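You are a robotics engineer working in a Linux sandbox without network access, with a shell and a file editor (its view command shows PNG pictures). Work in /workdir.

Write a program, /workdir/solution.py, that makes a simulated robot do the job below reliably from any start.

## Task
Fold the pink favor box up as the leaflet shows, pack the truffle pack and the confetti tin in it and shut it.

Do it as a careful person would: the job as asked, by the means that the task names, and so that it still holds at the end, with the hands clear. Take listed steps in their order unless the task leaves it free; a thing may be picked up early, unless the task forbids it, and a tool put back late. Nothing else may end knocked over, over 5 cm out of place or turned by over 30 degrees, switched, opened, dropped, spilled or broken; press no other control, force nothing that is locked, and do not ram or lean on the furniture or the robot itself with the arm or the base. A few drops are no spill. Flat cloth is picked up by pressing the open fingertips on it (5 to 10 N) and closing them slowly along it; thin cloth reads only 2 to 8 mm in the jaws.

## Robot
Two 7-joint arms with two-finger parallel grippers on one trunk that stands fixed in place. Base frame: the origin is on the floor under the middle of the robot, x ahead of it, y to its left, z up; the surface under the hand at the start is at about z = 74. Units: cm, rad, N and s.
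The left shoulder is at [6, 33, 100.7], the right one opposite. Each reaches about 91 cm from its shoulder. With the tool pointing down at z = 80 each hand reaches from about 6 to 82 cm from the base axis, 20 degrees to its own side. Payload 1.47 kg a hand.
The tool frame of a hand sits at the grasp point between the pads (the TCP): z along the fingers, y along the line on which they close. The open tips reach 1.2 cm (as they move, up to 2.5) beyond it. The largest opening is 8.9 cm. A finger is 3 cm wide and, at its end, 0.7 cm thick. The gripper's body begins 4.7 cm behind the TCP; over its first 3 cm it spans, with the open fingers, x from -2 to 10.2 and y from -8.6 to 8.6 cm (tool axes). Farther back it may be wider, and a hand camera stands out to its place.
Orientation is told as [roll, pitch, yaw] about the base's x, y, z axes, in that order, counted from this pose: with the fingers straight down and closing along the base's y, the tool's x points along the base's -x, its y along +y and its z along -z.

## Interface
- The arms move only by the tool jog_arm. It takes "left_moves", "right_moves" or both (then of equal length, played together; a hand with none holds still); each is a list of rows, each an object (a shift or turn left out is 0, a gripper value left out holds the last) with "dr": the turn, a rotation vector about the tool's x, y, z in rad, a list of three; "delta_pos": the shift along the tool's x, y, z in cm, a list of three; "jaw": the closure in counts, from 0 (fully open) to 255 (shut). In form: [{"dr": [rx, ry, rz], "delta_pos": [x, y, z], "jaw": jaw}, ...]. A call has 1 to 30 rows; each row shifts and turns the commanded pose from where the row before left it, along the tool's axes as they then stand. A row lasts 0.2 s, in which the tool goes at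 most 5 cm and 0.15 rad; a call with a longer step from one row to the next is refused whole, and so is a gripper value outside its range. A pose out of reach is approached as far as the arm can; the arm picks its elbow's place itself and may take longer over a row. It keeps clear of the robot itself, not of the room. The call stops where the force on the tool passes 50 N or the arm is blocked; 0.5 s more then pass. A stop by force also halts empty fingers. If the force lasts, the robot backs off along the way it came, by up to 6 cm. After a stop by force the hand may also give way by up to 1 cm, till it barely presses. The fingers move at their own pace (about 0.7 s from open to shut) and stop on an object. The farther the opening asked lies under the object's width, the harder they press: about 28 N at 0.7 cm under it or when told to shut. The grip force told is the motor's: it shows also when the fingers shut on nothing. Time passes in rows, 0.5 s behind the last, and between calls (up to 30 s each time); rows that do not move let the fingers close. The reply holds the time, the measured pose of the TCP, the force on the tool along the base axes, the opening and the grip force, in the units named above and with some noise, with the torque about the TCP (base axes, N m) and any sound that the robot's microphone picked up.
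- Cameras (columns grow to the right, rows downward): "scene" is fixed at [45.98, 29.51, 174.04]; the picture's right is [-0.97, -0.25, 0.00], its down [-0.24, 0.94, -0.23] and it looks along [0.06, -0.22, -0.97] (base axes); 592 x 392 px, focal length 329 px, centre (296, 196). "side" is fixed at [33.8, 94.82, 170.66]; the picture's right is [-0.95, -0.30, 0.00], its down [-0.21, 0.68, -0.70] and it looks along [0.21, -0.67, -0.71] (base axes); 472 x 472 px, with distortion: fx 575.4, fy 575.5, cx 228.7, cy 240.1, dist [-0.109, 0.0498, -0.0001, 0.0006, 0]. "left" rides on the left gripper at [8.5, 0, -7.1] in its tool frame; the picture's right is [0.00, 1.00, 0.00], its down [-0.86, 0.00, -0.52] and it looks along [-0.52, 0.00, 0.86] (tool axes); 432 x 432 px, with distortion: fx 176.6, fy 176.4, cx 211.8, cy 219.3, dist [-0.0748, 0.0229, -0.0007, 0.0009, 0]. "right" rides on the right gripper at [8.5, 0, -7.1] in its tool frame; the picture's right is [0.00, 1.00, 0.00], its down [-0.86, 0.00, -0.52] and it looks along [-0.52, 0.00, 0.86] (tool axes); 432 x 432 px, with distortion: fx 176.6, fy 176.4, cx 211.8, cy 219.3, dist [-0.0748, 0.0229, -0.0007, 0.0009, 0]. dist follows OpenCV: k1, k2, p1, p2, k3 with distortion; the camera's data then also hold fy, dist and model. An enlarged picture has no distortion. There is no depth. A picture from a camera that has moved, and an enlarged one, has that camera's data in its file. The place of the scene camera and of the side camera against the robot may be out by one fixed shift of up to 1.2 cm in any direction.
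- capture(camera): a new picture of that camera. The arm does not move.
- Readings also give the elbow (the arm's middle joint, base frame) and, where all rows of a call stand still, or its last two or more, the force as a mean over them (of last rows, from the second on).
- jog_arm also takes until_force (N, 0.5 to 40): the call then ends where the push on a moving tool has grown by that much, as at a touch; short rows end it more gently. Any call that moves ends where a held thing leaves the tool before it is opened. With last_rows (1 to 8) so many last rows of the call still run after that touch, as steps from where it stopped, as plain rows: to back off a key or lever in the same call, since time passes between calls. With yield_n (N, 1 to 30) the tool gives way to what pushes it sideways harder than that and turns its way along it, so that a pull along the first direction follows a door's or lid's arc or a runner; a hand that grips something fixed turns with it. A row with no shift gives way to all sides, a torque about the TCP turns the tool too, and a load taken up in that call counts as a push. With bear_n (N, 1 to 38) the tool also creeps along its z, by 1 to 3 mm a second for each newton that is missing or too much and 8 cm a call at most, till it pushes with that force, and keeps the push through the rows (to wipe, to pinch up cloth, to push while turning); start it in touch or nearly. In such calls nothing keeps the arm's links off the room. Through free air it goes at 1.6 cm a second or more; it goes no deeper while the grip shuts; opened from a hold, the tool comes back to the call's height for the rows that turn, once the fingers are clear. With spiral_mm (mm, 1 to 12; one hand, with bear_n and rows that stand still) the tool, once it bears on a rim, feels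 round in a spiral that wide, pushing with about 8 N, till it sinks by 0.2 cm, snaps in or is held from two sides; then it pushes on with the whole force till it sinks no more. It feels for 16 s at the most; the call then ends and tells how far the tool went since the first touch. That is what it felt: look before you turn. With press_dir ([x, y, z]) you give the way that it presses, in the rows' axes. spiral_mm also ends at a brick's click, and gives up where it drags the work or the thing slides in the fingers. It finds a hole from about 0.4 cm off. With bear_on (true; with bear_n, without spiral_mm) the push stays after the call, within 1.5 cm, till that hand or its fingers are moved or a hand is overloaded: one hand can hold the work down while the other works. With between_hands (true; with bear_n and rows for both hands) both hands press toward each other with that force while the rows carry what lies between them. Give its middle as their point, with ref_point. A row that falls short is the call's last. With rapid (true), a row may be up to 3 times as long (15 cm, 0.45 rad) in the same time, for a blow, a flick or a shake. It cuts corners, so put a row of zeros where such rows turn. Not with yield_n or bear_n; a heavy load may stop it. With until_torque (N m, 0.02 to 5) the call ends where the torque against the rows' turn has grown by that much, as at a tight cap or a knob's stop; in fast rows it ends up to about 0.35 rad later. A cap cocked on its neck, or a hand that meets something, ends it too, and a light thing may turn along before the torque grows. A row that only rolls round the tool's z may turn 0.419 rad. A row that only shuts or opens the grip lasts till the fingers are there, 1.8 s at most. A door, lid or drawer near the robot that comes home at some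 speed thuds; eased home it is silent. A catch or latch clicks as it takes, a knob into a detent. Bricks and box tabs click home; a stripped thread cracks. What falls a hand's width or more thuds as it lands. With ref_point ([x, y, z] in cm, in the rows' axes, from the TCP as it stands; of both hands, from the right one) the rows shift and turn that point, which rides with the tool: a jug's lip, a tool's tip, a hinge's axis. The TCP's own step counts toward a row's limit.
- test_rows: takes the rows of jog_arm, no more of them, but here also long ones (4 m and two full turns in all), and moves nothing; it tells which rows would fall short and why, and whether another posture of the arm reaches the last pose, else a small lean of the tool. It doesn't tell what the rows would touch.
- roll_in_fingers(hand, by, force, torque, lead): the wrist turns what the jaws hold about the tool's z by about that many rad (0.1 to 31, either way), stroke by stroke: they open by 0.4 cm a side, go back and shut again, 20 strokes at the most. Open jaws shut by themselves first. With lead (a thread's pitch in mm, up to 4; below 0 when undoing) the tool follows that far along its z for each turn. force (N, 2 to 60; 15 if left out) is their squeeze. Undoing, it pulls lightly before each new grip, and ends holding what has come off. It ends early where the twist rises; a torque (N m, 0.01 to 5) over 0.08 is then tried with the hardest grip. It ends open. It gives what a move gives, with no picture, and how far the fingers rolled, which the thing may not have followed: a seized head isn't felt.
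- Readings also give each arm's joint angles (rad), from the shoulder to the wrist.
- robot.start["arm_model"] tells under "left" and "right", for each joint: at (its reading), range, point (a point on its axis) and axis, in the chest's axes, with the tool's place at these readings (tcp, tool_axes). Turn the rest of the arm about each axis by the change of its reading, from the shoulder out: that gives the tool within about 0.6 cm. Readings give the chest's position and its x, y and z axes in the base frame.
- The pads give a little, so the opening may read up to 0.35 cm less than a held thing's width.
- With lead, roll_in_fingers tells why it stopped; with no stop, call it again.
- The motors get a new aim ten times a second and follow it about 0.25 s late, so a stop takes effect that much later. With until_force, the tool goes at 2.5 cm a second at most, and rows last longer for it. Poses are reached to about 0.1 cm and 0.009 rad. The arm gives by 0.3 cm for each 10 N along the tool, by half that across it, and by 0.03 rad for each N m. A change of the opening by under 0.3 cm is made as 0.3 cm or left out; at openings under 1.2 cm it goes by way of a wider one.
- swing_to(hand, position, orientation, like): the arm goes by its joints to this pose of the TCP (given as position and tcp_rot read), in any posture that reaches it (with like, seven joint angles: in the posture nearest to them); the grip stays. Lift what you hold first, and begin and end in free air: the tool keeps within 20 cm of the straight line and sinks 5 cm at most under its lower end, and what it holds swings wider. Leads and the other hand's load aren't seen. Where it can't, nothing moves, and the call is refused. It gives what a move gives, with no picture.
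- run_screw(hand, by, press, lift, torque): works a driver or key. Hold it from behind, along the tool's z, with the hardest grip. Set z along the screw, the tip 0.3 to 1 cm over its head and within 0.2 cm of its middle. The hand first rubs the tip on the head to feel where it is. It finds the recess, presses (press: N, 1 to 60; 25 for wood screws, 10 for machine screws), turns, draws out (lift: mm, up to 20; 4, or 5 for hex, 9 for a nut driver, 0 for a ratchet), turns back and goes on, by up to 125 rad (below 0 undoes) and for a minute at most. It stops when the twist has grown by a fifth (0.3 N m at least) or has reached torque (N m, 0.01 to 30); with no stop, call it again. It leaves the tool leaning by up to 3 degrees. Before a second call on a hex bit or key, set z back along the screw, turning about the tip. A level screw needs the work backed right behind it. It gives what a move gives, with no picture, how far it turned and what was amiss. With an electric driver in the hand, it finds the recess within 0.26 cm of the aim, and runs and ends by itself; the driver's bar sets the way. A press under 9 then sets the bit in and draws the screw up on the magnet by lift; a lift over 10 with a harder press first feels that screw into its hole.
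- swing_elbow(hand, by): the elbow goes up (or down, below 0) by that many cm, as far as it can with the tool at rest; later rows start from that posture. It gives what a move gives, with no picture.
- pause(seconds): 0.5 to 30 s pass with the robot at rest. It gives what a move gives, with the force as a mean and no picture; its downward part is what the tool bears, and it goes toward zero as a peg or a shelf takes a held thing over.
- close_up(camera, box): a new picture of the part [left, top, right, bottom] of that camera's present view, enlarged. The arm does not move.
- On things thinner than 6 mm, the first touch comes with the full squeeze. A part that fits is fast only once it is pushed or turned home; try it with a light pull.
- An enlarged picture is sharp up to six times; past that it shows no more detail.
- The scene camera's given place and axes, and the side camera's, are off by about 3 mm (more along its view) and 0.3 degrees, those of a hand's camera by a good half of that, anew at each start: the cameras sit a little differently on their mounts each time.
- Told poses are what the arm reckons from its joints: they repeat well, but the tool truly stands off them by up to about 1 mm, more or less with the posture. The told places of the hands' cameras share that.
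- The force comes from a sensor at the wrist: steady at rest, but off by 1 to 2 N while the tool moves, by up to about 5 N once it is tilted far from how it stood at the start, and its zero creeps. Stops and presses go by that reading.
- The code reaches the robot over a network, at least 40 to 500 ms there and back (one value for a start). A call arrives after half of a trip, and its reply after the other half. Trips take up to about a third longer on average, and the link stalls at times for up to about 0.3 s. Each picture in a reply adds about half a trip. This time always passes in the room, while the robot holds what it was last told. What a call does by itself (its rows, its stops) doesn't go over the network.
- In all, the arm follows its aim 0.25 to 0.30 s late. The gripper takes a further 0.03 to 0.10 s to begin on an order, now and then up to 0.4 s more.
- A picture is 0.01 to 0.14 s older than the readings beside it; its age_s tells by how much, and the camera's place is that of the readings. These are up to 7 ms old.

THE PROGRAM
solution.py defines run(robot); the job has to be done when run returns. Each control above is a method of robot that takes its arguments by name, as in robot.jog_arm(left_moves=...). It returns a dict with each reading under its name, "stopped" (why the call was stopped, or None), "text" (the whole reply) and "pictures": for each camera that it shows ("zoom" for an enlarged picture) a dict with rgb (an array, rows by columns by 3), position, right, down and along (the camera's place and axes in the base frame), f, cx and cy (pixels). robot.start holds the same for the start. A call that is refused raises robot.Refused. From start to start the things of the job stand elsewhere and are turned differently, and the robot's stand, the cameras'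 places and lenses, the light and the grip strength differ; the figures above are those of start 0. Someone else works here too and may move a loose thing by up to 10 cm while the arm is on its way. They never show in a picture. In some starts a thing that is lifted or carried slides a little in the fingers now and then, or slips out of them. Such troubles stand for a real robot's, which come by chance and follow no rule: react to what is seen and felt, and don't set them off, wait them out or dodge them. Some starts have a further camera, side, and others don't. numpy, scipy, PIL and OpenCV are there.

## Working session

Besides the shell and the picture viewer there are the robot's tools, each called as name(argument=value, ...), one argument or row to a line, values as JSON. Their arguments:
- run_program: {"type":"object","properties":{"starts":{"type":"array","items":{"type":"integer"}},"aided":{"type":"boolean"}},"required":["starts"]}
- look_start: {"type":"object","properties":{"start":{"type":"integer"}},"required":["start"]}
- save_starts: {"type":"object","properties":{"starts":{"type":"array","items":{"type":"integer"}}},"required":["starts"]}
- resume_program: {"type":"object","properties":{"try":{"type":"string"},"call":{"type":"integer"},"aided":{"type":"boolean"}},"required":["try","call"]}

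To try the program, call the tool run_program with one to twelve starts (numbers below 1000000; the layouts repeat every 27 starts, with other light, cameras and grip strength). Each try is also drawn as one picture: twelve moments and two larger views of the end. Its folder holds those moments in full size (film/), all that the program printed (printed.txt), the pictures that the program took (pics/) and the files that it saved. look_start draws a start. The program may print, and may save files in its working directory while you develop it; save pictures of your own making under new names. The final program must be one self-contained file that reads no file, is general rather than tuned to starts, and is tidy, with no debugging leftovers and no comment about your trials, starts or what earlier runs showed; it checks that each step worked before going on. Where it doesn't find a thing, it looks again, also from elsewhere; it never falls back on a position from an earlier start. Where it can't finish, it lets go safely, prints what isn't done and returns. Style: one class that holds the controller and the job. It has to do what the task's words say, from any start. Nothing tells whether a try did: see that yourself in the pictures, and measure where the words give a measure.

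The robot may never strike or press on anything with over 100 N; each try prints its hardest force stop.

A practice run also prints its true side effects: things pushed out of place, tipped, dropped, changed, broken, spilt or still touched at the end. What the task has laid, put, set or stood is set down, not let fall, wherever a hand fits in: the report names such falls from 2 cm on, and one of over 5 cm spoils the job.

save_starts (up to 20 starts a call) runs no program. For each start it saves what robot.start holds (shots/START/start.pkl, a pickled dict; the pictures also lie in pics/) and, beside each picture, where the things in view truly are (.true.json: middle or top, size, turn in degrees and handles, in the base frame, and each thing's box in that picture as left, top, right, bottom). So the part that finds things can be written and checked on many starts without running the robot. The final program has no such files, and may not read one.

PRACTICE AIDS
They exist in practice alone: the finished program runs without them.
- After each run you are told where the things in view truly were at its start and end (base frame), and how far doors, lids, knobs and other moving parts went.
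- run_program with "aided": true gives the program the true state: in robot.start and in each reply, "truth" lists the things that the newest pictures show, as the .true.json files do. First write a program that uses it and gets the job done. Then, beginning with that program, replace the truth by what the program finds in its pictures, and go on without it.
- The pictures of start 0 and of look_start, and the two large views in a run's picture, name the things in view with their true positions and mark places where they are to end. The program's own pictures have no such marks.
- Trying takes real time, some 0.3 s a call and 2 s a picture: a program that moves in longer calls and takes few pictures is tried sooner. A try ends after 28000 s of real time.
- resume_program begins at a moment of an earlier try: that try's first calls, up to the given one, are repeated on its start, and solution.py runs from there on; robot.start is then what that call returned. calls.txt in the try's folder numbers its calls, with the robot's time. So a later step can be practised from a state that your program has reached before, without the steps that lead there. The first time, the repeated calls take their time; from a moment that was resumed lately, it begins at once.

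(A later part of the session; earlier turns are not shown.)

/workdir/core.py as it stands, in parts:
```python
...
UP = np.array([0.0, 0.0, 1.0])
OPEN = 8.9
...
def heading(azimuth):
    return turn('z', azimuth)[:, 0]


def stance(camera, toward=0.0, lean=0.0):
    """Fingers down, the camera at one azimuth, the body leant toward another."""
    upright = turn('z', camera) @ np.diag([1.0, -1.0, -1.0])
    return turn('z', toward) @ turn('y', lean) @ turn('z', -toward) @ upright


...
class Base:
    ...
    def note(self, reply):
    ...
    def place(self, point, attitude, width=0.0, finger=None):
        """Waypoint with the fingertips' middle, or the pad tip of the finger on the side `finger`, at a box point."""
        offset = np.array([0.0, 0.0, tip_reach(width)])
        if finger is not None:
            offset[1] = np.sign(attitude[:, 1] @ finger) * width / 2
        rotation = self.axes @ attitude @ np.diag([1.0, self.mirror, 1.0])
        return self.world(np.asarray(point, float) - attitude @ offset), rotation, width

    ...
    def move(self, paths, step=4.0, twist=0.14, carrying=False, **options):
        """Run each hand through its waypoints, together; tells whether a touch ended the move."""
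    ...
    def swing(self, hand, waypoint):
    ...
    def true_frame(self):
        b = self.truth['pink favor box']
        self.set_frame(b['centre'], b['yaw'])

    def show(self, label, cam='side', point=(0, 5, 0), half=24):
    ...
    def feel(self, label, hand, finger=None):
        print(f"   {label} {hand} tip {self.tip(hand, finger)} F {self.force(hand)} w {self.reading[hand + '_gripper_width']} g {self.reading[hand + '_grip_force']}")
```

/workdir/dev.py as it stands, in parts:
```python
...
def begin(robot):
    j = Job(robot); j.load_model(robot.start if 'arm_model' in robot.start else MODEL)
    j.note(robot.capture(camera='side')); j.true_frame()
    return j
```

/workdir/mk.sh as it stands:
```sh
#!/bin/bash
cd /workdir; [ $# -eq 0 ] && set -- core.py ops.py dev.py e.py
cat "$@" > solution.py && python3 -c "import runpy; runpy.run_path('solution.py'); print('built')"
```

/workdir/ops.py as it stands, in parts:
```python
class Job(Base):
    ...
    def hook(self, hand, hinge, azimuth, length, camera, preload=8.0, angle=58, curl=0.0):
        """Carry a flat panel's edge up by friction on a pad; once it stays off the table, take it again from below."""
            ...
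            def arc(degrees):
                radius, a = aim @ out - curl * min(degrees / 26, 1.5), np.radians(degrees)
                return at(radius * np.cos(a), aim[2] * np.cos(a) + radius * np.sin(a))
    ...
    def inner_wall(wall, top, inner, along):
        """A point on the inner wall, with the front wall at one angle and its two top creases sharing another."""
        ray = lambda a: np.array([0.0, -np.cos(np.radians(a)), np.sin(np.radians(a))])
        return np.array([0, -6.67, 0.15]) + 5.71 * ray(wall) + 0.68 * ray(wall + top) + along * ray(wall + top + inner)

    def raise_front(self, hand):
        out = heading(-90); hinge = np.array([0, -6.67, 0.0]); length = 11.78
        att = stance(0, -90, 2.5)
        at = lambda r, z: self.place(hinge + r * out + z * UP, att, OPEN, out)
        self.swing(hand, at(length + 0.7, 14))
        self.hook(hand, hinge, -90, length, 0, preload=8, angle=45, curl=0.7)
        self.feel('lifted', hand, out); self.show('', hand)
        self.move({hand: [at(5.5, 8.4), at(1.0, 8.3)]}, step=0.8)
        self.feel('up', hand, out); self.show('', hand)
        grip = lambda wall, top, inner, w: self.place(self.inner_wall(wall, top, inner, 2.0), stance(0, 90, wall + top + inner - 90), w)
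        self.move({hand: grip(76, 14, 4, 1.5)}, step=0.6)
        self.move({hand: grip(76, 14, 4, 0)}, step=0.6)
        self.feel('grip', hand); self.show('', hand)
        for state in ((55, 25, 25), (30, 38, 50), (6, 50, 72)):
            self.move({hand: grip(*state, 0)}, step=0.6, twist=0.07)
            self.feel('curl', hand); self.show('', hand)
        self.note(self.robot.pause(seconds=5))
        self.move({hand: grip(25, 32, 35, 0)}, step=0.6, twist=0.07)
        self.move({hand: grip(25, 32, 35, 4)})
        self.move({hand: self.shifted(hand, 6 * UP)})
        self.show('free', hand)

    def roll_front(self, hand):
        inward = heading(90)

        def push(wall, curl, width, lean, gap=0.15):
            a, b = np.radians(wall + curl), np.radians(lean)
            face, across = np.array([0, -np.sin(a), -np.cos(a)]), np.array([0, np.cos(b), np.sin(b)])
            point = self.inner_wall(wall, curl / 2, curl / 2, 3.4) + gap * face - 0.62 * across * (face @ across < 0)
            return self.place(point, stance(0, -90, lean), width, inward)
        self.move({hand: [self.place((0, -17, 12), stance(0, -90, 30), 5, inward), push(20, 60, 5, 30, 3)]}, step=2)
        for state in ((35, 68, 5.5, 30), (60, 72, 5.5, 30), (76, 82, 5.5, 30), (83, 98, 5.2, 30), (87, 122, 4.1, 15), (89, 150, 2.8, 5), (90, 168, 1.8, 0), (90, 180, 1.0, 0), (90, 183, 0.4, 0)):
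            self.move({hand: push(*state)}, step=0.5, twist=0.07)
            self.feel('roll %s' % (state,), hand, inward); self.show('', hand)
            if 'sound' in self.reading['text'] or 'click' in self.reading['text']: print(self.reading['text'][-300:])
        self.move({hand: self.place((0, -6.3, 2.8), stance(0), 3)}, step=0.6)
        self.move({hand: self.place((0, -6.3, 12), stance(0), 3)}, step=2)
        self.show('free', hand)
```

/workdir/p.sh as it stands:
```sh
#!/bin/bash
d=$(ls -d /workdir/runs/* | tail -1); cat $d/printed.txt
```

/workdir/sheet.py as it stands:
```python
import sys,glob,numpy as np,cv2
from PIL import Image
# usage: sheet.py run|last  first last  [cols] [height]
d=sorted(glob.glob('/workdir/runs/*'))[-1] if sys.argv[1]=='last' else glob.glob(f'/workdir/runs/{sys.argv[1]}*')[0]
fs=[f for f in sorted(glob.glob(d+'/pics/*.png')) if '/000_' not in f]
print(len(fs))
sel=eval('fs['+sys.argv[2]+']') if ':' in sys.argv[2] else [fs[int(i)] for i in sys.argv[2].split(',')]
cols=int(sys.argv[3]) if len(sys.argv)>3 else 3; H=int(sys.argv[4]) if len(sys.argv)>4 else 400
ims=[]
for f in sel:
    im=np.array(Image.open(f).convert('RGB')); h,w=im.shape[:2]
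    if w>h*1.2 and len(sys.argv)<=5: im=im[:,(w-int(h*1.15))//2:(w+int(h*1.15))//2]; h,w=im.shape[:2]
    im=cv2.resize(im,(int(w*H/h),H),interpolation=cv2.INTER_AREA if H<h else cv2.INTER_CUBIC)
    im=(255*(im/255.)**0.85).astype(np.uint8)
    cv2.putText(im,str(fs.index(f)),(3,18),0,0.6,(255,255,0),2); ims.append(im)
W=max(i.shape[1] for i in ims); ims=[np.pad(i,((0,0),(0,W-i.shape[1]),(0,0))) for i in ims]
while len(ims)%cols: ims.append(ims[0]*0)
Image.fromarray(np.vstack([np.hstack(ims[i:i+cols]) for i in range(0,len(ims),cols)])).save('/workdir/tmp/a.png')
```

```bash
cd /workdir && ./p.sh | cut -c1-130 | grep -v "ear grip\|ear T\|hold " | head -44; ls runs/032_start20/pics | tail -30 | tr '\n' ' '; python3 sheet.py last -8:-1 4 400 2>&1 | tail -1
```

```text
14s held:  | box [56.3, -4.6, 74.1] 0.0 0
   preload left tip [14.12  2.19 -0.12] F [8.1 0.  2. ] w 8.92 g 0.2
   lifted left tip [13.63  2.3   1.86] F [ 8.4  0.5 -0.3] w 8.92 g 0.1
   preload left tip [14.01  2.   -0.14] F [ 3.  -0.7  2.5] w 8.88 g 0.2
   lifted left tip [13.46  2.1   1.87] F [ 5.7 -1.1 -1.1] w 8.88 g 0.3
   over left tip [4.63 1.94 1.5 ] F [3.5 1.4 8.9] w 8.92 g 0.2
101s over: rbe=-70 rfe=-70 rs=158 | box [56.0, -4.6, 74.1] 2.0 0
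106s side: rbe=-40 rfe=-40 rs=95 | box [56.0, -4.6, 74.1] 2.0 0
   preload left tip [-14.34   2.    -0.07] F [-7.74  1.97  2.4 ] w 8.92 g 0.3
   lifted left tip [-13.83   2.04   1.95] F [-6.97  0.94 -0.7 ] w 8.88 g 0.1
   preload left tip [-14.21   1.98  -0.1 ] F [-4.76  1.27  2.2 ] w 8.88 g 0.2
   lifted left tip [-13.71   2.01   1.99] F [-2.81 -0.1  -2.2 ] w 8.88 g 0.2
   over left tip [-4.93  1.89  2.37] F [-6.34  1.92 11.6 ] w 8.92 g 0.5
175s over: lbe=-28 lfe=-26 ls=147 | box [56.2, -4.6, 74.1] 1.0 0
179s side: lbe=-13 lfe=-12 ls=88 | box [56.2, -4.6, 74.1] 1.0 0
216s ear: lbe=145 ls=85 | box [55.9, -4.7, 74.2] 1.0 0
223s ear done: lbe=82 ls=83 | box [55.9, -4.7, 74.2] 1.0 0
241s ear: rbe=146 rs=87 | box [55.9, -4.7, 74.2] 1.0 0
248s ear done: rbe=81 rs=86 | box [55.9, -4.7, 74.2] 1.0 0
287s ear: lfe=143 ls=84 | box [55.7, -4.8, 74.2] 0.0 0
295s ear done: lfe=82 | box [55.7, -4.8, 74.2] 0.0 0
313s ear: rfe=146 rs=88 | box [55.6, -4.7, 74.2] 0.0 0
320s ear done: rfe=81 | box [55.6, -4.7, 74.2] 0.0 0
338s held:  | box [55.5, -4.7, 74.1] 0.0 0
   preload right tip [  0.1  -18.44  -0.02] F [-0.9 -7.8  2.9] w 8.92 g 0.0
   lifted right tip [  0.08 -16.59   4.58] F [-0.6 -6.9  3.1] w 8.92 g 0.1
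   preload right tip [  0.08 -18.27  -0.01] F [-0.3 -4.8  2.8] w 8.88 g 0.4
   lifted right tip [  0.04 -16.49   4.52] F [-0.8 -4.9  1.1] w 8.88 g 0.3
   lifted right tip [  0.05 -14.11   7.15] F [ 0.  -2.9  1.1] w 8.88 g 0.1
374s : fw=25 iw=13 wt=31 | box [55.5, -4.5, 74.1] 0.0 0
   up right tip [ 0.08 -7.73  8.43] F [ 0.  -2.3  2.6] w 8.88 g 0.2
377s : fw=70 iw=7 lfe=86 ls=83 rfe=87 rs=85 wt=29 | box [55.5, -4.5, 74.1] 0.0 0
   grip right tip [-0.03 -7.89  8.39] F [-0.8 -2.7  2.6] w 0.3 g 24.1
383s : fw=74 iw=1 wt=19 | box [55.5, -4.5, 74.1] 0.0 0
   curl right tip [-0.01 -9.3   7.5 ] F [-0.7 -0.8  4. ] w 0.3 g 23.5
385s : fw=54 iw=13 lfe=83 rfe=84 wt=37 | box [55.5, -4.5, 74.1] 0.0 0
   curl right tip [  0.01 -10.46   5.37] F [0.3 3.6 0.7] w 0.33 g 23.7
388s : fw=28 iw=15 wt=74 | box [55.5, -4.5, 74.1] 0.0 0
   curl right tip [ -0.   -10.69   3.04] F [0.9 5.7 2.4] w 0.33 g 23.6
390s : fw=6 wt=106 | box [55.5, -4.5, 74.1] 0.0 0
403s free: fw=22 iw=1 wt=62 | box [55.5, -4.6, 74.1] 0.0 0
   roll (35, 68, 5.5, 30) right tip [ -0.02 -11.5    7.02] F [-0.5 -0.6 -0.2] w 5.4 g 0.0
410s : fw=32 wt=68 | box [55.5, -4.6, 74.1] 0.0 0
   roll (60, 72, 5.5, 30) right tip [-0.04 -7.83  8.01] F [-0.6 -1.   0. ] w 5.4 g 0.0
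216_right.json 216_right.png 218_right.json 218_right.png 220_right.json 220_right.png 222_right.json 222_right.png 228_right.json 228_right.png 231_right.json 231_right.png 233_right.json 233_right.png 235_right.json 235_right.png 238_right.json 238_right.png 240_right.json 240_right.png 242_right.json 242_right.png 244_right.json 244_right.png 246_right.json 246_right.png 248_right.json 248_right.png 251_right.json 251_right.png 31
```

View /workdir/tmp/a.png

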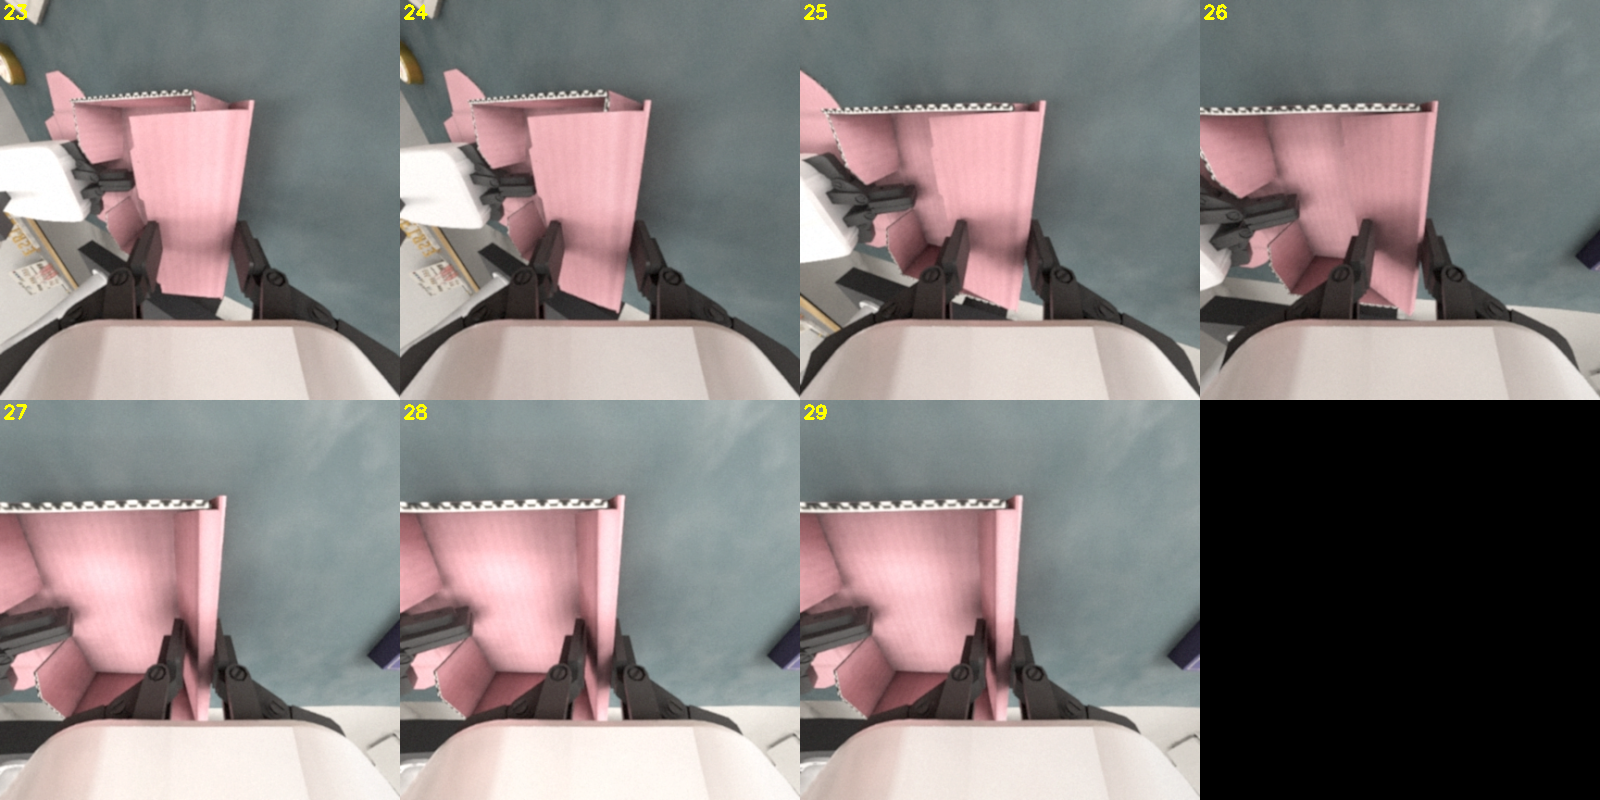

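```bash
cd /workdir && awk '$2>330 && $2<342' runs/032_start20/calls.txt; python3 - <<'EOF'
s=open('ops.py').read()
i=s.index("    def raise_front(")
s=s[:i]+'''    def raise_front(self, hand):
        out = heading(-90); hinge = np.array([0, -6.67, 0.0]); length = 11.78
        att = stance(0, -90, 2.5)
        at = lambda r, z: self.place(hinge + r * out + z * UP, att, OPEN, out)
        self.swing(hand, at(length + 0.7, 14))
        self.hook(hand, hinge, -90, length, 0, preload=8, angle=45, curl=0.7)
        self.move({hand: [at(5.5, 8.0), at(0.5, 8.0)]}, step=0.8)
        self.feel('up', hand, out); self.show('', hand)
        self.move({hand: [at(5.5, 8.0), at(9.5, 8), at(9.5, 15)]}, step=2)
        self.show('free', hand)

    def right_side(self, hand, side):
        out = heading(90 - 90 * side); att = stance(-90, 90 - 90 * side, 2.5)
        at = lambda x, z: self.place((side * x, -2.5, z), att, 4.0, out)
        self.move({hand: [at(10.6, 14), at(10.6, 4.6)]})
        self.move({hand: at(8.45, 4.6)}, step=0.4)
        self.note(self.robot.pause(seconds=4))
        self.feel('side', hand, out); self.show('', hand)
        self.move({hand: at(10.4, 4.6)}, step=0.5)
        self.move({hand: at(10.4, 14)})

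    def roll_front(self, hand):
        inward = heading(90)

        def push(wall, top, inner, along, width, lean, gap=0.15):
            a, b = np.radians(wall + top + inner), np.radians(lean)
            face, across = np.array([0, -np.sin(a), -np.cos(a)]), np.array([0, np.cos(b), np.sin(b)])
            point = self.inner_wall(wall, top, inner, along) + gap * face - 0.62 * across * (face @ across < 0)
            return self.place(point, stance(0, -90, lean), width, inward)
        self.move({hand: [self.place((0, -18, 14), stance(0, -90, 30), 5.5, inward), push(35, 15, 0, 3, 5.5, 30, 2.5)]}, step=3)
        for state in ((60, 20, 4, 3.6, 5.5, 30), (88, 26, 6, 4.0, 5.5, 30), (90, 50, 10, 4.0, 5.5, 30), (90, 70, 20, 3.8, 5.4, 30), (90, 80, 42, 3.8, 4.3, 15), (90, 84, 64, 4.0, 3.0, 5), (90, 86, 77, 4.6, 2.2, 0)):
            self.move({hand: push(*state)}, step=0.5, twist=0.07)
            self.feel('roll %s' % (state,), hand, inward); self.show('', hand)
            if 'sound' in self.reading['text'] or 'click' in self.reading['text']: print(self.reading['text'][-300:])
        for y, z, w in ((-6.25, 1.5, 1.2), (-6.35, 1.6, 0), (-6.35, 1.2, 0)):
            self.move({hand: self.place((0, y, z), stance(0), w)}, step=0.15)
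            self.feel('pinch', hand, inward); self.show('', hand)
            if 'sound' in self.reading['text'] or 'click' in self.reading['text']: print(self.reading['text'][-300:])
        self.move({hand: self.place((0, -6.3, 1.5), stance(0), 3)}, step=0.6)
        self.move({hand: self.place((0, -6.3, 12), stance(0), 3)}, step=2)
        self.show('free', hand)
'''
open('ops.py','w').write(s)
EOF
cat > e.py <<'EOF'


def run(robot):
    j = begin(robot)
    j.raise_front(j.fore); j.true_frame()
    for side in (-1, 1): j.right_side(j.fore, side)
    j.show('sides', j.fore)
    j.roll_front(j.fore)
EOF
./mk.sh
```

```text
150 331.2 s jog_arm
151 332.9 s jog_arm
152 334.3 s jog_arm
153 335.5 s jog_arm
154 336.6 s jog_arm
155 337.8 s jog_arm
156 338.2 s close_up
157 340.7 s swing_to
built
```

resume_program(
  try="032_start20",
  call=156,
  aided=true,
)

```text
start 20: the program ran to its end; ended at 448 s after 61 calls; force stops 0; side effects: favor is still touched; picture: runs/033_start20/film.png
truly, at the start (base frame, cm): pink favor box middle [56.3, -4.6, 74.1], turned 0.0 degrees; truffle pack middle [54.7, -32.8, 74.9], turned 177.0 degrees; pink favor box inside top [56.3, -4.5, 74.3], turned 0.0 degrees; confetti tin middle [70.2, 27.6, 74.9], turned -93.0 degrees; pink favor box left front ear middle [44.8, -13.9, 74.1], turned to -0.0 degrees (shut 90.0, open 0.0); pink favor box inner wall middle [56.3, -20.5, 74.1], turned to -0.0 degrees (shut 90.0, open 0.0); pink favor box wall top middle [56.3, -17.4, 74.1], turned to -0.0 degrees (shut 90.0, open 0.0); pink favor box front wall middle [56.3, -14.2, 74.1], turned to -0.0 degrees (shut 90.0, open 0.0); pink favor box left side middle [44.8, -4.6, 74.1], turned to -0.0 degrees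 (shut 90.0, open 0.0); coupe glass middle [54.1, -41.7, 78.4], turned -90.0 degrees; pink favor box left back ear middle [44.8, 4.6, 74.1], turned to 0.0 degrees (shut 90.0, open 0.0); coupe glass middle [51.5, -51.5, 78.4], turned -90.0 degrees; pink favor box right front ear middle [67.8, -13.9, 74.1], turned to -0.0 degrees (shut 90.0, open 0.0); coupe glass middle [61.9, -48.1, 78.4], turned -90.0 degrees; coupe glass middle [69.3, -41.2, 78.4], turned -90.0 degrees; pink favor box back wall middle [56.3, 4.9, 74.1], turned to -0.0 degrees (shut 90.0, open 0.0)
truly, at the end (base frame, cm): pink favor box middle [55.4, -4.5, 74.1], turned 0.0 degrees; truffle pack middle [54.7, -32.8, 74.9], turned 177.0 degrees; pink favor box inside top [55.4, -4.3, 74.3], turned 0.0 degrees; confetti tin middle [70.2, 27.6, 74.9], turned -93.0 degrees; pink favor box back wall middle [55.5, 5.0, 74.1], turned to 0.1 degrees (shut 90.0, open 0.0); pink favor box right back ear middle [61.2, 2.3, 77.0], turned to 80.8 degrees (shut 90.0, open 0.0); pink favor box left back ear middle [49.6, 2.2, 77.1], turned to 82.1 degrees (shut 90.0, open 0.0); pink favor box right side middle [64.0, -4.5, 77.0], turned to 90.8 degrees (shut 90.0, open 0.0); pink favor box left side middle [46.7, -4.5, 77.0], turned to 88.5 degrees (shut 90.0, open 0.0); pink favor box lid middle [55.5, 14.0, 74.2], turned to -0.1 degrees (shut 90.0, open 0.0); pink favor box inner wall middle [55.4, -17.6, 78.5], turned to 0.8 degrees (shut 90.0, open 0.0); pink favor box right front ear middle [61.1, -11.1, 77.0], turned to 84.5 degrees (shut 90.0, open 0.0); pink favor box left front ear middle [49.6, -11.2, 77.1], turned to 82.6 degrees (shut 90.0, open 0.0); pink favor box front wall middle [55.4, -14.0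, 74.6], turned to 9.4 degrees (shut 90.0, open 0.0); pink favor box wall top middle [55.4, -16.9, 75.4], turned to 66.1 degrees (shut 90.0, open 0.0); pink favor box right lid wing middle [65.8, 14.3, 74.2], turned to 0.1 degrees (shut 90.0, open 0.0)
truly, parts that move: pink favor box left front ear turns from 90 (shut) to 0 (open) degrees: -0 at the start, -26.3 to 143.4 on the way, 82.6 at the end; pink favor box inner wall turns from 90 (shut) to 0 (open) degrees: -0 at the start, -0.1 to 14.9 on the way, 0.8 at the end; pink favor box wall top turns from 90 (shut) to 0 (open) degrees: -0 at the start, -0.1 to 114.3 on the way, 66.1 at the end; pink favor box front wall turns from 90 (shut) to 0 (open) degrees: -0 at the start, -0 to 43.1 on the way, 9.4 at the end; pink favor box left side turns from 90 (shut) to 0 (open) degrees: -0 at the start, -0 to 146.9 on the way, 88.5 at the end; pink favor box left back ear turns from 90 (shut) to 0 (open) degrees: 0 at the start, -27.9 to 145.2 on the way, 82.1 at the end; pink favor box right front ear turns from 90 (shut) to 0 (open) degrees: -0 at the start, -69.8 to 146.4 on the way, 84.5 at the end; pink favor box back wall turns from 90 (shut) to 0 (open) degrees: -0 at the start, -1 to 0.1 on the way, 0.1 at the end
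   preload right tip [  0.01 -18.45  -0.01] F [-0.2 -7.1  2.6] w 8.92 g 0.0
   lifted right tip [ -0.04 -16.67   4.57] F [-1.3 -6.8  2.6] w 8.92 g 0.4
   preload right tip [  0.01 -18.3   -0.01] F [-0.6 -4.6  2.7] w 8.88 g 0.4
   lifted right tip [ -0.02 -16.53   4.54] F [-1.  -4.4  0.6] w 8.88 g 0.0
   up right tip [-0.01 -7.21  8.04] F [ 1.2 -2.7  1.4] w 8.88 g 0.1
375s : fw=43 iw=12 lbe=82 lfe=82 ls=84 rbe=81 rfe=82 rs=86 wt=78 | box [55.5, -4.5, 74.1] 0.0 0
380s free: fw=19 iw=1 wt=40 | box [55.5, -4.5, 74.1] 0.0 0
   side right tip [-8.68 -2.53  4.44] F [-4.7 -1.1  1.7] w 4.11 g 2.6
391s : fw=15 ls=90 | box [55.5, -4.5, 74.1] 0.0 0
   side right tip [ 8.62 -2.63  4.51] F [ 3.4 -0.3 -1.5] w 4.07 g 1.3
405s : fw=13 ls=88 rs=91 | box [55.4, -4.6, 74.1] 0.0 0
410s sides:  | box [55.4, -4.6, 74.1] 0.0 0
   roll (60, 20, 4, 3.6, 5.5, 30) right tip [  0.   -10.7    8.95] F [-0.4 -0.4 -0.5] w 5.55 g 0.1
418s : fw=15 rfe=83 wt=41 | box [55.4, -4.6, 74.1] 0.0 0
   roll (88, 26, 6, 4.0, 5.5, 30) right tip [ 0.03 -5.36  9.66] F [ 0.3 -2.1  1.8] w 5.59 g 1.1
422s : fw=27 iw=8 rs=89 wt=78 | box [55.4, -4.6, 74.1] 0.0 0
   roll (90, 50, 10, 4.0, 5.5, 30) right tip [-0.01 -2.83  8.46] F [-0.6 -3.3  1.6] w 5.62 g 1.6
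425s : fw=32 lfe=85 rfe=84 wt=110 | box [55.4, -4.6, 74.1] 0.0 0
   roll (90, 70, 20, 3.8, 5.4, 30) right tip [ 0.06 -2.38  6.43] F [ 0.5 -4.6  4. ] w 5.74 g 1.7
428s : lfe=103 ls=90 rfe=103 rs=91 wt=114 | box [55.4, -4.5, 74.1] 0.0 0
   roll (90, 80, 42, 3.8, 4.3, 15) right tip [ 0.11 -2.94  4.28] F [-0.8 -7.3  4.7] w 4.77 g 3.8
431s : rfe=102 | box [55.4, -4.5, 74.1] 0.0 0
   roll (90, 84, 64, 4.0, 3.0, 5) right tip [ 0.11 -3.91  2.71] F [ 0.2 -7.3  5.4] w 3.55 g 3.6
433s : fw=10 iw=6 lfe=83 ls=89 rfe=85 wt=111 | box [55.4, -4.5, 74.1] 0.0 0
   roll (90, 86, 77, 4.6, 2.2, 0) right tip [ 0.07 -4.65  1.49] F [0.  0.1 0.2] w 2.15 g 0.1
435s : iw=1 wt=66 | box [55.4, -4.5, 74.1] 0.0 0
   pinch right tip [ 0.01 -5.72  1.43] F [-0.2  0.1  0. ] w 1.18 g 0.1
438s :  | box [55.4, -4.5, 74.1] 0.0 0
   pinch right tip [ 0.05 -6.46  1.56] F [0.  0.  0.1] w 0.0 g 21.9
440s :  | box [55.4, -4.5, 74.1] 0.0 0
   pinch right tip [-0.02 -6.47  1.14] F [-0.3 -0.1  0.3] w 0.0 g 21.4
443s :  | box [55.4, -4.5, 74.1] 0.0 0
447s free:  | box [55.4, -4.5, 74.1] 0.0 0
```

```bash
cd /workdir && python3 - <<'EOF'
s=open('ops.py').read()
s=s.replace("preload=8, angle=45, curl=0.7)","preload=6.5, angle=50, curl=0.2)")
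s=s.replace("self.move({hand: [at(5.5, 8.0), at(0.5, 8.0)]}, step=0.8)","self.move({hand: [at(5.0, 9.4), at(2.5, 10.0), at(0.8, 10.1)]}, step=0.8)")
s=s.replace("[at(5.5, 8.0), at(9.5, 8), at(9.5, 15)]","[at(5.0, 9.0), at(10.5, 7), at(10.5, 15)]")
i=s.index("        def push(wall, top, inner"); k=s.index("        for y, z, w in ((-6.25")
s=s[:i]+'''        def span(y, z, width, lean):
            return self.place((0, y, z), stance(0, -90, lean), width, -inward)
        self.swing(hand, span(-21, 12, 0, 58))
        self.move({hand: [span(-17, 3.2, 0, 58), span(-12.5, 1.7, 0, 58)]}, step=2)
        for state in ((-10.2, 3.3, 1.5, 60), (-8.8, 4.2, 3.1, 62), (-7.0, 4.7, 4.7, 62), (-7.0, 4.6, 5.0, 47), (-6.95, 4.2, 4.6, 27), (-6.95, 3.5, 3.8, 12), (-6.9, 2.4, 2.9, 4), (-6.9, 1.5, 2.25, 0)):
            self.move({hand: span(*state)}, step=0.5, twist=0.07)
            self.feel('roll %s' % (state,), hand, inward); self.show('', hand)
            if 'sound' in self.reading['text'] or 'click' in self.reading['text']: print(self.reading['text'][-300:])
'''+s[k:]
open('ops.py','w').write(s)
EOF
./mk.sh
```

```text
built
```

resume_program(
  try="032_start20",
  call=156,
  aided=true,
)

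```text
start 20: the program ran to its end; ended at 449 s after 61 calls; force stops 0; side effects: favor is still touched; picture: runs/034_start20/film.png
truly, at the start (base frame, cm): pink favor box middle [56.3, -4.6, 74.1], turned 0.0 degrees; truffle pack middle [54.7, -32.8, 74.9], turned 177.0 degrees; pink favor box inside top [56.3, -4.5, 74.3], turned 0.0 degrees; confetti tin middle [70.2, 27.6, 74.9], turned -93.0 degrees; pink favor box left front ear middle [44.8, -13.9, 74.1], turned to -0.0 degrees (shut 90.0, open 0.0); pink favor box inner wall middle [56.3, -20.5, 74.1], turned to -0.0 degrees (shut 90.0, open 0.0); pink favor box wall top middle [56.3, -17.4, 74.1], turned to -0.0 degrees (shut 90.0, open 0.0); pink favor box front wall middle [56.3, -14.2, 74.1], turned to -0.0 degrees (shut 90.0, open 0.0); pink favor box left side middle [44.8, -4.6, 74.1], turned to -0.0 degrees (shut 90.0, open 0.0); coupe glass middle [54.1, -41.7, 78.4], turned -90.0 degrees; pink favor box left back ear middle [44.8, 4.6, 74.1], turned to 0.0 degrees (shut 90.0, open 0.0); coupe glass middle [51.5, -51.5, 78.4], turned -90.0 degrees; pink favor box right front ear middle [67.8, -13.9, 74.1], turned to -0.0 degrees (shut 90.0, open 0.0); coupe glass middle [61.9, -48.1, 78.4], turned -90.0 degrees; coupe glass middle [69.3, -41.2, 78.4], turned -90.0 degrees; pink favor box back wall middle [56.3, 4.9, 74.1], turned to -0.0 degrees (shut 90.0, open 0.0)
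truly, at the end (base frame, cm): pink favor box middle [55.5, -4.6, 74.1], turned 0.0 degrees; truffle pack middle [54.7, -32.8, 74.9], turned 177.0 degrees; pink favor box inside top [55.5, -4.4, 74.3], turned 0.0 degrees; confetti tin middle [70.2, 27.6, 74.9], turned -93.0 degrees; pink favor box back wall middle [55.5, 4.9, 74.2], turned to 0.0 degrees (shut 90.0, open 0.0); pink favor box right back ear middle [61.1, 2.2, 76.9], turned to 80.8 degrees (shut 90.0, open 0.0); pink favor box left back ear middle [49.6, 2.1, 77.1], turned to 82.1 degrees (shut 90.0, open 0.0); pink favor box right side middle [64.0, -4.6, 77.0], turned to 91.7 degrees (shut 90.0, open 0.0); pink favor box left side middle [46.7, -4.6, 77.0], turned to 88.5 degrees (shut 90.0, open 0.0); pink favor box lid middle [55.5, 13.9, 74.2], turned to -0.1 degrees (shut 90.0, open 0.0); pink favor box left front ear middle [49.6, -11.3, 77.1], turned to 82.3 degrees (shut 90.0, open 0.0); pink favor box right front ear middle [61.1, -11.4, 76.9], turned to 80.6 degrees (shut 90.0, open 0.0); pink favor box front wall middle [55.4, -14.1, 74.2], turned to 1.9 degrees (shut 90.0, open 0.0); pink favor box wall top middle [55.4, -17.3, 74.3], turned to -1.1 degrees (shut 90.0, open 0.0); pink favor box right lid wing middle [65.8, 14.2, 74.2], turned to 0.1 degrees (shut 90.0, open 0.0); pink favor box left lid wing middle [45.2, 14.3, 74.2], turned to 0.0 degrees (shut 90.0, open 0.0)
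truly, parts that move: pink favor box left front ear turns from 90 (shut) to 0 (open) degrees: -0 at the start, -0 to 82.3 on the way, 82.3 at the end; pink favor box inner wall turns from 90 (shut) to 0 (open) degrees: -0 at the start, -0.8 to 12 on the way, -0.7 at the end; pink favor box wall top turns from 90 (shut) to 0 (open) degrees: -0 at the start, -1.2 to 13 on the way, -1.1 at the end; pink favor box front wall turns from 90 (shut) to 0 (open) degrees: -0 at the start, -0 to 14.4 on the way, 1.9 at the end; pink favor box left side turns from 90 (shut) to 0 (open) degrees: -0 at the start, -0 to 91.8 on the way, 88.5 at the end; pink favor box left back ear turns from 90 (shut) to 0 (open) degrees: 0 at the start, 0 to 82.2 on the way, 82.1 at the end; pink favor box right front ear turns from 90 (shut) to 0 (open) degrees: -0 at the start, -0 to 80.6 on the way, 80.6 at the end; pink favor box back wall turns from 90 (shut) to 0 (open) degrees: -0 at the start, -0 to -0 on the way, 0 at the end
   preload right tip [  0.05 -18.51  -0.02] F [ 0.4 -5.5  2.3] w 8.92 g 0.1
   lifted right tip [ -0.   -17.12   4.81] F [-0.6 -5.8  0.9] w 8.92 g 0.4
   preload right tip [  0.03 -18.44  -0.01] F [-0.9 -3.3  2.5] w 8.88 g 0.3
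   lifted right tip [ -0.01 -17.18   4.79] F [-0.6 -4.   0.5] w 8.88 g 0.3
   up right tip [ 0.02 -7.43 10.12] F [-0.1 -0.2  0.2] w 8.88 g 0.1
372s : fw=2 lbe=82 lfe=82 ls=84 rbe=81 rfe=81 rs=87 wt=-1 | box [55.5, -4.6, 74.1] 0.0 0
375s free:  | box [55.5, -4.6, 74.1] 0.0 0
   side right tip [-8.57 -2.5   4.5 ] F [-3.4 -0.7  1.2] w 4.07 g 1.8
387s : ls=92 | box [55.5, -4.6, 74.1] 0.0 0
   side right tip [ 8.62 -2.5   4.58] F [ 2.6 -0.5 -0.2] w 4.07 g 1.0
401s : ls=88 rs=92 | box [55.5, -4.6, 74.1] 0.0 0
406s sides:  | box [55.5, -4.6, 74.1] 0.0 0
   roll (-10.2, 3.3, 1.5, 60) right tip [-0.03 -9.39  4.52] F [-0.7 -0.1 -0.5] w 1.48 g 0.0
418s :  | box [55.5, -4.6, 74.1] 0.0 0
   roll (-8.8, 4.2, 3.1, 62) right tip [ 0.01 -7.36  7.02] F [-0.7 -0.1 -0.4] w 3.11 g 0.1
421s :  | box [55.5, -4.6, 74.1] 0.0 0
   roll (-7.0, 4.7, 4.7, 62) right tip [-0.03 -4.73  8.86] F [-0.3  0.  -0.7] w 4.74 g 0.1
424s :  | box [55.5, -4.6, 74.1] 0.0 0
   roll (-7.0, 4.6, 5.0, 47) right tip [-0.06 -3.6   8.22] F [-0.8  0.  -0.5] w 5.0 g 0.0
426s :  | box [55.5, -4.6, 74.1] 0.0 0
   roll (-6.95, 4.2, 4.6, 27) right tip [-0.02 -2.85  6.36] F [-0.4 -0.4  0. ] w 4.74 g 0.1
429s :  | box [55.5, -4.6, 74.1] 0.0 0
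   roll (-6.95, 3.5, 3.8, 12) right tip [ 0.06 -3.32  4.34] F [ 0.1 -0.2  0.4] w 3.81 g 0.0
431s :  | box [55.5, -4.6, 74.1] 0.0 0
   roll (-6.9, 2.4, 2.9, 4) right tip [ 0.01 -3.99  2.71] F [-0.1  0.   0.2] w 2.89 g 0.1
434s :  | box [55.5, -4.6, 74.1] 0.0 0
   roll (-6.9, 1.5, 2.25, 0) right tip [-0.   -4.65  1.47] F [-0.5 -0.6  0.3] w 2.26 g 0.1
436s :  | box [55.5, -4.6, 74.1] 0.0 0
   pinch right tip [-0.01 -5.65  1.54] F [-0.2  0.1  0. ] w 1.26 g 0.0
438s :  | box [55.5, -4.6, 74.1] 0.0 0
   pinch right tip [ 0.01 -6.31  1.66] F [ 0.  -0.1  0.3] w 0.0 g 22.0
442s :  | box [55.5, -4.6, 74.1] 0.0 0
   pinch right tip [ 0.05 -6.37  1.32] F [ 0.1 -0.4 -0.2] w 0.0 g 21.9
444s :  | box [55.5, -4.6, 74.1] 0.0 0
448s free:  | box [55.5, -4.6, 74.1] 0.0 0
```

```bash
cd /workdir && python3 - <<'EOF'
s=open('ops.py').read()
s=s.replace("preload=6.5, angle=50, curl=0.2)","preload=8, angle=50, curl=0.7)")
s=s.replace("radius, a = aim @ out - curl * min(degrees / 26, 1.5), np.radians(degrees)","radius, a = aim @ out - curl * min(degrees / 26, 1.0), np.radians(degrees)")
s=s.replace("[at(5.0, 9.4), at(2.5, 10.0), at(0.8, 10.1)]","[at(5.0, 8.8), at(2.5, 9.3), at(0.8, 9.3)]")
open('ops.py','w').write(s)
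EOF
./mk.sh
```

```text
built
```

resume_program(
  try="032_start20",
  call=156,
  aided=true,
)

```text
start 20: the program ran to its end; ended at 474 s after 67 calls; force stops 0; side effects: favor is still touched; picture: runs/035_start20/film.png
truly, at the start (base frame, cm): pink favor box middle [56.3, -4.6, 74.1], turned 0.0 degrees; truffle pack middle [54.7, -32.8, 74.9], turned 177.0 degrees; pink favor box inside top [56.3, -4.5, 74.3], turned 0.0 degrees; confetti tin middle [70.2, 27.6, 74.9], turned -93.0 degrees; pink favor box left front ear middle [44.8, -13.9, 74.1], turned to -0.0 degrees (shut 90.0, open 0.0); pink favor box inner wall middle [56.3, -20.5, 74.1], turned to -0.0 degrees (shut 90.0, open 0.0); pink favor box wall top middle [56.3, -17.4, 74.1], turned to -0.0 degrees (shut 90.0, open 0.0); pink favor box front wall middle [56.3, -14.2, 74.1], turned to -0.0 degrees (shut 90.0, open 0.0); pink favor box left side middle [44.8, -4.6, 74.1], turned to -0.0 degrees (shut 90.0, open 0.0); coupe glass middle [54.1, -41.7, 78.4], turned -90.0 degrees; pink favor box left back ear middle [44.8, 4.6, 74.1], turned to 0.0 degrees (shut 90.0, open 0.0); coupe glass middle [51.5, -51.5, 78.4], turned -90.0 degrees; pink favor box right front ear middle [67.8, -13.9, 74.1], turned to -0.0 degrees (shut 90.0, open 0.0); coupe glass middle [61.9, -48.1, 78.4], turned -90.0 degrees; coupe glass middle [69.3, -41.2, 78.4], turned -90.0 degrees; pink favor box back wall middle [56.3, 4.9, 74.1], turned to -0.0 degrees (shut 90.0, open 0.0)
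truly, at the end (base frame, cm): pink favor box middle [55.4, -4.6, 74.1], turned 0.0 degrees; truffle pack middle [54.7, -32.8, 74.9], turned 177.0 degrees; pink favor box inside top [55.4, -4.4, 74.3], turned 0.0 degrees; confetti tin middle [70.2, 27.6, 74.9], turned -93.0 degrees; pink favor box back wall middle [55.5, 4.9, 74.2], turned to 0.0 degrees (shut 90.0, open 0.0); pink favor box right back ear middle [61.1, 2.2, 76.9], turned to 80.8 degrees (shut 90.0, open 0.0); pink favor box left back ear middle [49.6, 2.2, 77.1], turned to 82.1 degrees (shut 90.0, open 0.0); pink favor box inner wall middle [55.3, -13.7, 81.9], turned to 1.5 degrees (shut 90.0, open 0.0); pink favor box wall top middle [55.3, -14.7, 79.0], turned to 56.0 degrees (shut 90.0, open 0.0); pink favor box right side middle [64.0, -4.7, 77.0], turned to 91.1 degrees (shut 90.0, open 0.0); pink favor box left side middle [46.7, -4.5, 77.0], turned to 88.4 degrees (shut 90.0, open 0.0); pink favor box lid middle [55.5, 13.9, 74.2], turned to -0.0 degrees (shut 90.0, open 0.0); pink favor box front wall middle [55.3, -13.0, 76.4], turned to 51.6 degrees (shut 90.0, open 0.0); pink favor box right front ear middle [61.0, -11.0, 76.9], turned to 88.2 degrees (shut 90.0, open 0.0); pink favor box left front ear middle [49.6, -11.1, 77.1], turned to 86.0 degrees (shut 90.0, open 0.0); pink favor box right lid wing middle [65.8, 14.2, 74.2], turned to 0.1 degrees (shut 90.0, open 0.0)
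truly, parts that move: pink favor box left front ear turns from 90 (shut) to 0 (open) degrees: -0 at the start, -0 to 95.2 on the way, 86 at the end; pink favor box inner wall turns from 90 (shut) to 0 (open) degrees: -0 at the start, -0.1 to 14.9 on the way, 1.5 at the end; pink favor box wall top turns from 90 (shut) to 0 (open) degrees: -0 at the start, -0 to 96.9 on the way, 56 at the end; pink favor box front wall turns from 90 (shut) to 0 (open) degrees: -0 at the start, -0 to 90.6 on the way, 51.6 at the end; pink favor box left side turns from 90 (shut) to 0 (open) degrees: -0 at the start, -0 to 92 on the way, 88.4 at the end; pink favor box left back ear turns from 90 (shut) to 0 (open) degrees: 0 at the start, 0 to 82.2 on the way, 82.1 at the end; pink favor box right front ear turns from 90 (shut) to 0 (open) degrees: -0 at the start, -0 to 95.6 on the way, 88.2 at the end; pink favor box back wall turns from 90 (shut) to 0 (open) degrees: -0 at the start, -0 to 5.4 on the way, 0 at the end
6.9  2.8] w 8.92 g 0.4
   preload right tip [  0.07 -18.31  -0.  ] F [-0.5 -4.1  2.6] w 8.88 g 0.3
   lifted right tip [  0.02 -16.54   4.53] F [ 0.1 -5.2  0.9] w 8.88 g 0.3
   up right tip [-0.05 -7.38  9.29] F [-0.4 -1.6  2. ] w 8.88 g 0.3
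377s : fw=74 iw=7 lbe=82 lfe=87 ls=83 rbe=81 rfe=87 rs=85 wt=22 | box [55.5, -4.5, 74.1] 0.0 0
380s free: fw=36 iw=1 lfe=83 rfe=84 wt=12 | box [55.5, -4.5, 74.1] 0.0 0
   side right tip [-8.58 -2.47  4.53] F [-3.4 -0.1  1.2] w 4.07 g 2.0
392s : fw=35 lfe=88 ls=92 | box [55.5, -4.5, 74.1] 0.0 0
   side right tip [ 8.6  -2.45  4.54] F [ 2.7 -0.3 -0.3] w 4.07 g 1.5
406s : lfe=84 ls=88 rfe=88 rs=92 | box [55.4, -4.6, 74.1] 0.0 0
410s sides:  | box [55.4, -4.6, 74.1] 0.0 0
   roll (-10.2, 3.3, 1.5, 60) right tip [-0.03 -9.44  4.54] F [-0.8 -1.3 -1.9] w 1.55 g 0.1
422s : fw=65 lfe=86 ls=85 | box [55.4, -4.6, 74.2] 0.0 0
   roll (-8.8, 4.2, 3.1, 62) right tip [-0.01 -7.28  6.93] F [-0.4 -2.  -2.2] w 3.18 g 0.1
425s : bw=5 fw=76 lfe=88 | box [55.4, -4.5, 74.7] 0.0 5
   roll (-7.0, 4.7, 4.7, 62) right tip [ 0.03 -4.86  8.75] F [-1.  -2.9 -0.9] w 4.55 g 0.1
428s : bw=0 fw=90 iw=4 lfe=91 rfe=90 wt=19 | box [55.4, -4.6, 74.1] 0.0 0
   roll (-7.0, 4.6, 5.0, 47) right tip [ 0.05 -3.7   8.4 ] F [-1.  -2.9  4. ] w 4.92 g 1.6
431s : iw=8 wt=25 | box [55.5, -4.5, 74.1] 0.0 0
   roll (-6.95, 4.2, 4.6, 27) right tip [ 0.11 -2.78  6.75] F [-0.9 -4.2  4.8] w 4.92 g 2.1
433s : iw=12 lfe=93 rfe=93 rs=91 wt=46 | box [55.5, -4.5, 74.1] 0.0 0
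   roll (-6.95, 3.5, 3.8, 12) right tip [ 0.17 -3.15  5.04] F [-3.4 -5.5 11.5] w 4.22 g 6.1
436s : iw=10 lfe=95 ls=86 rfe=96 wt=68 | box [55.5, -4.5, 74.1] 0.0 0
   roll (-6.9, 2.4, 2.9, 4) right tip [ 0.39 -3.95  3.51] F [-1.3 -6.8 14.3] w 3.55 g 7.2
438s : iw=8 rfe=94 wt=72 | box [55.5, -4.5, 74.1] 0.0 0
   roll (-6.9, 1.5, 2.25, 0) right tip [ 0.43 -4.27  2.47] F [-0.6 -6.2 14.7] w 3.37 g 14.8
440s : lfe=93 ls=89 rfe=90 wt=90 | box [55.5, -4.5, 74.1] 0.0 0
   pinch right tip [ 0.42 -4.45  2.39] F [ 1.3 -1.7 12.4] w 3.33 g 13.5
443s : fw=88 lfe=90 wt=91 | box [55.5, -4.5, 74.1] 0.0 0
   pinch right tip [ 0.43 -4.53  2.36] F [ 1.2 -1.2 12.6] w 3.33 g 14.0
464s : iw=7 wt=92 | box [55.4, -4.5, 74.1] 0.0 0
   pinch right tip [ 0.42 -4.49  2.15] F [-0.7 -2.3 15.3] w 3.37 g 14.5
467s : wt=95 | box [55.4, -4.5, 74.1] 0.0 0
      (resume) stopped in row 3 (right hand): the held thing left the tool; the commanded pose is now the measured one
473s free: fw=52 iw=2 lfe=86 rfe=88 wt=56 | box [55.4, -4.6, 74.1] 0.0 0
```

```bash
cd /workdir
python3 - <<'EOF'
import glob, cv2, numpy as np
fs=sorted(glob.glob('runs/035_start20/pics/*_right.png'))[-12:-4]
ims=[cv2.resize(cv2.imread(f)[150:370,100:340],(400,367),interpolation=cv2.INTER_CUBIC) for f in fs]
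cv2.imwrite('tmp/a.png',np.vstack([np.hstack(ims[:4]),np.hstack(ims[4:8])]))
EOF
```

```text
(no output)
```

View /workdir/tmp/a.png

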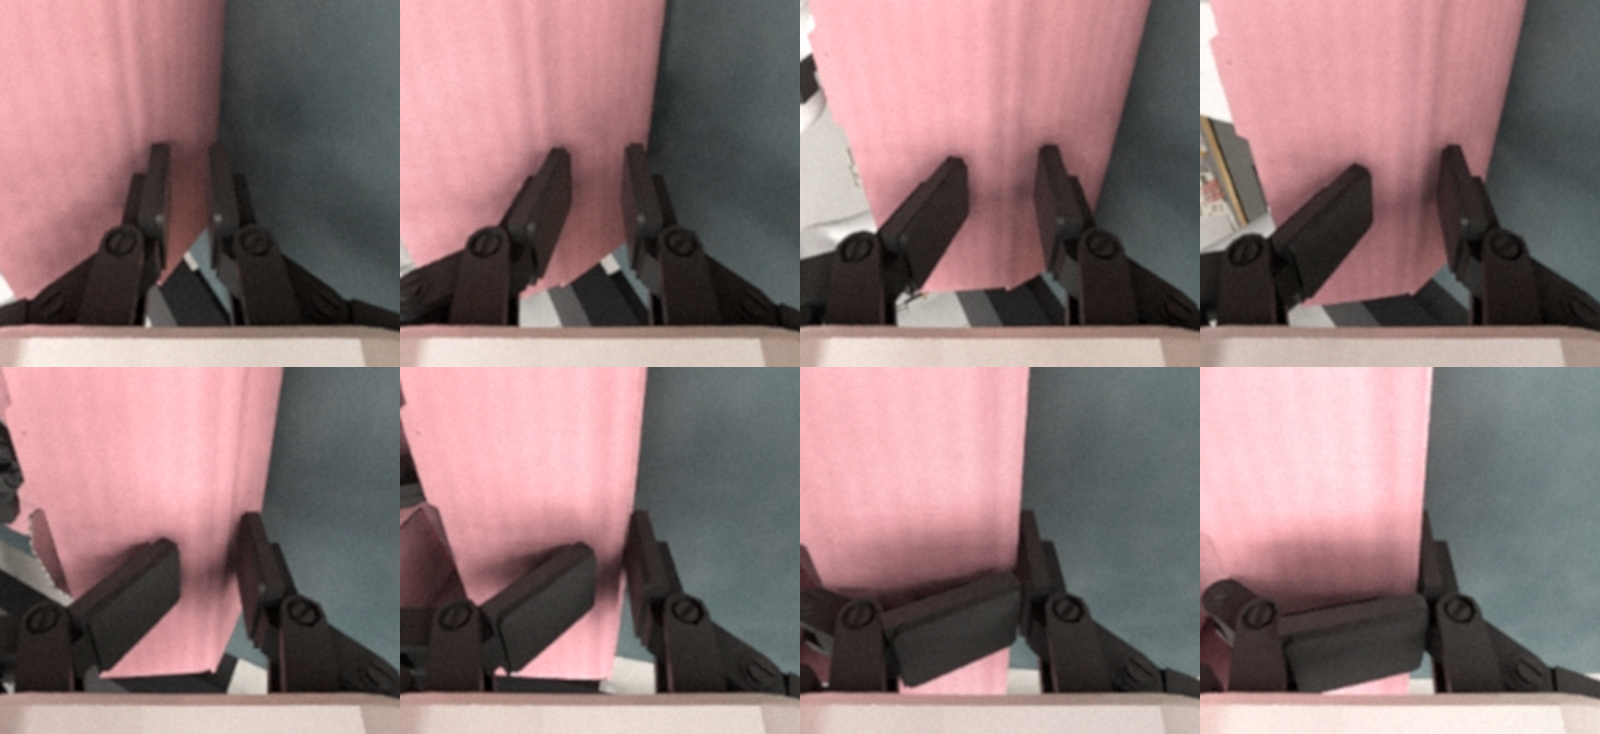

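```bash
cd /workdir
python3 - <<'EOF'
s=open('ops.py').read()
i=s.index("        def span(y, z, width, lean):"); k=s.index("        for y, z, w in ((-6.25")
s=s[:i]+'''        def span(y, z, width, lean, finger=-inward):
            return self.place((0, y, z), stance(0, -90, lean), width, finger)

        def poke(pivot, radius, angle, lean):
            a, b = np.radians(angle), np.radians(lean)
            return span(pivot[0] - radius * np.cos(a) - 0.15 * np.sin(a) - 0.62 * np.cos(b),
                        pivot[1] + radius * np.sin(a) - 0.15 * np.cos(a) - 0.62 * np.sin(b), 0, lean)

        def report(label):
            self.feel(label, hand, inward); self.show('', hand)
            if 'sound' in self.reading['text'] or 'click' in self.reading['text']: print(self.reading['text'][-300:])
        self.swing(hand, span(-21, 12, 0, 58))
        self.move({hand: span(-17, 3.2, 0, 58)})
        self.move({hand: [poke((-6.67, 0.15), 4.8, a, 58) for a in np.linspace(24, 87, 7)]}, step=0.8)
        report('wall')
        self.move({hand: poke((-6.6, 5.9), 4.0, 98, 40)}, step=0.6, twist=0.07)
        report('slid')
        for angles in (((115, 35), (135, 25)), ((150, 15), (163, 4))):
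            self.move({hand: [poke((-6.5, 5.95), 4.1, *a) for a in angles]}, step=0.6, twist=0.07)
            report('over')
        self.move({hand: [span(-2.7, 7.1, 6.5, 3, inward), span(-2.7, 7.0, 6.5, 27, inward)]}, step=0.6, twist=0.07)
        report('open')
        for state in ((-6.95, 4.5, 4.8, 27), (-6.95, 3.6, 4.2, 20), (-6.95, 3.3, 3.7, 12), (-6.9, 2.4, 2.9, 4), (-6.9, 1.5, 2.25, 0)):
            self.move({hand: span(*state)}, step=0.5, twist=0.07)
            report('roll')
'''+s[k:]
open('ops.py','w').write(s)
EOF
./mk.sh; awk '$2>407 && $2<414' runs/035_start20/calls.txt
cat > e.py <<'EOF'


def run(robot):
    j = begin(robot)
    j.roll_front(j.fore)
EOF
./mk.sh
```

```text
built
192 408.7 s jog_arm
193 410.2 s jog_arm
194 410.7 s capture
built
```

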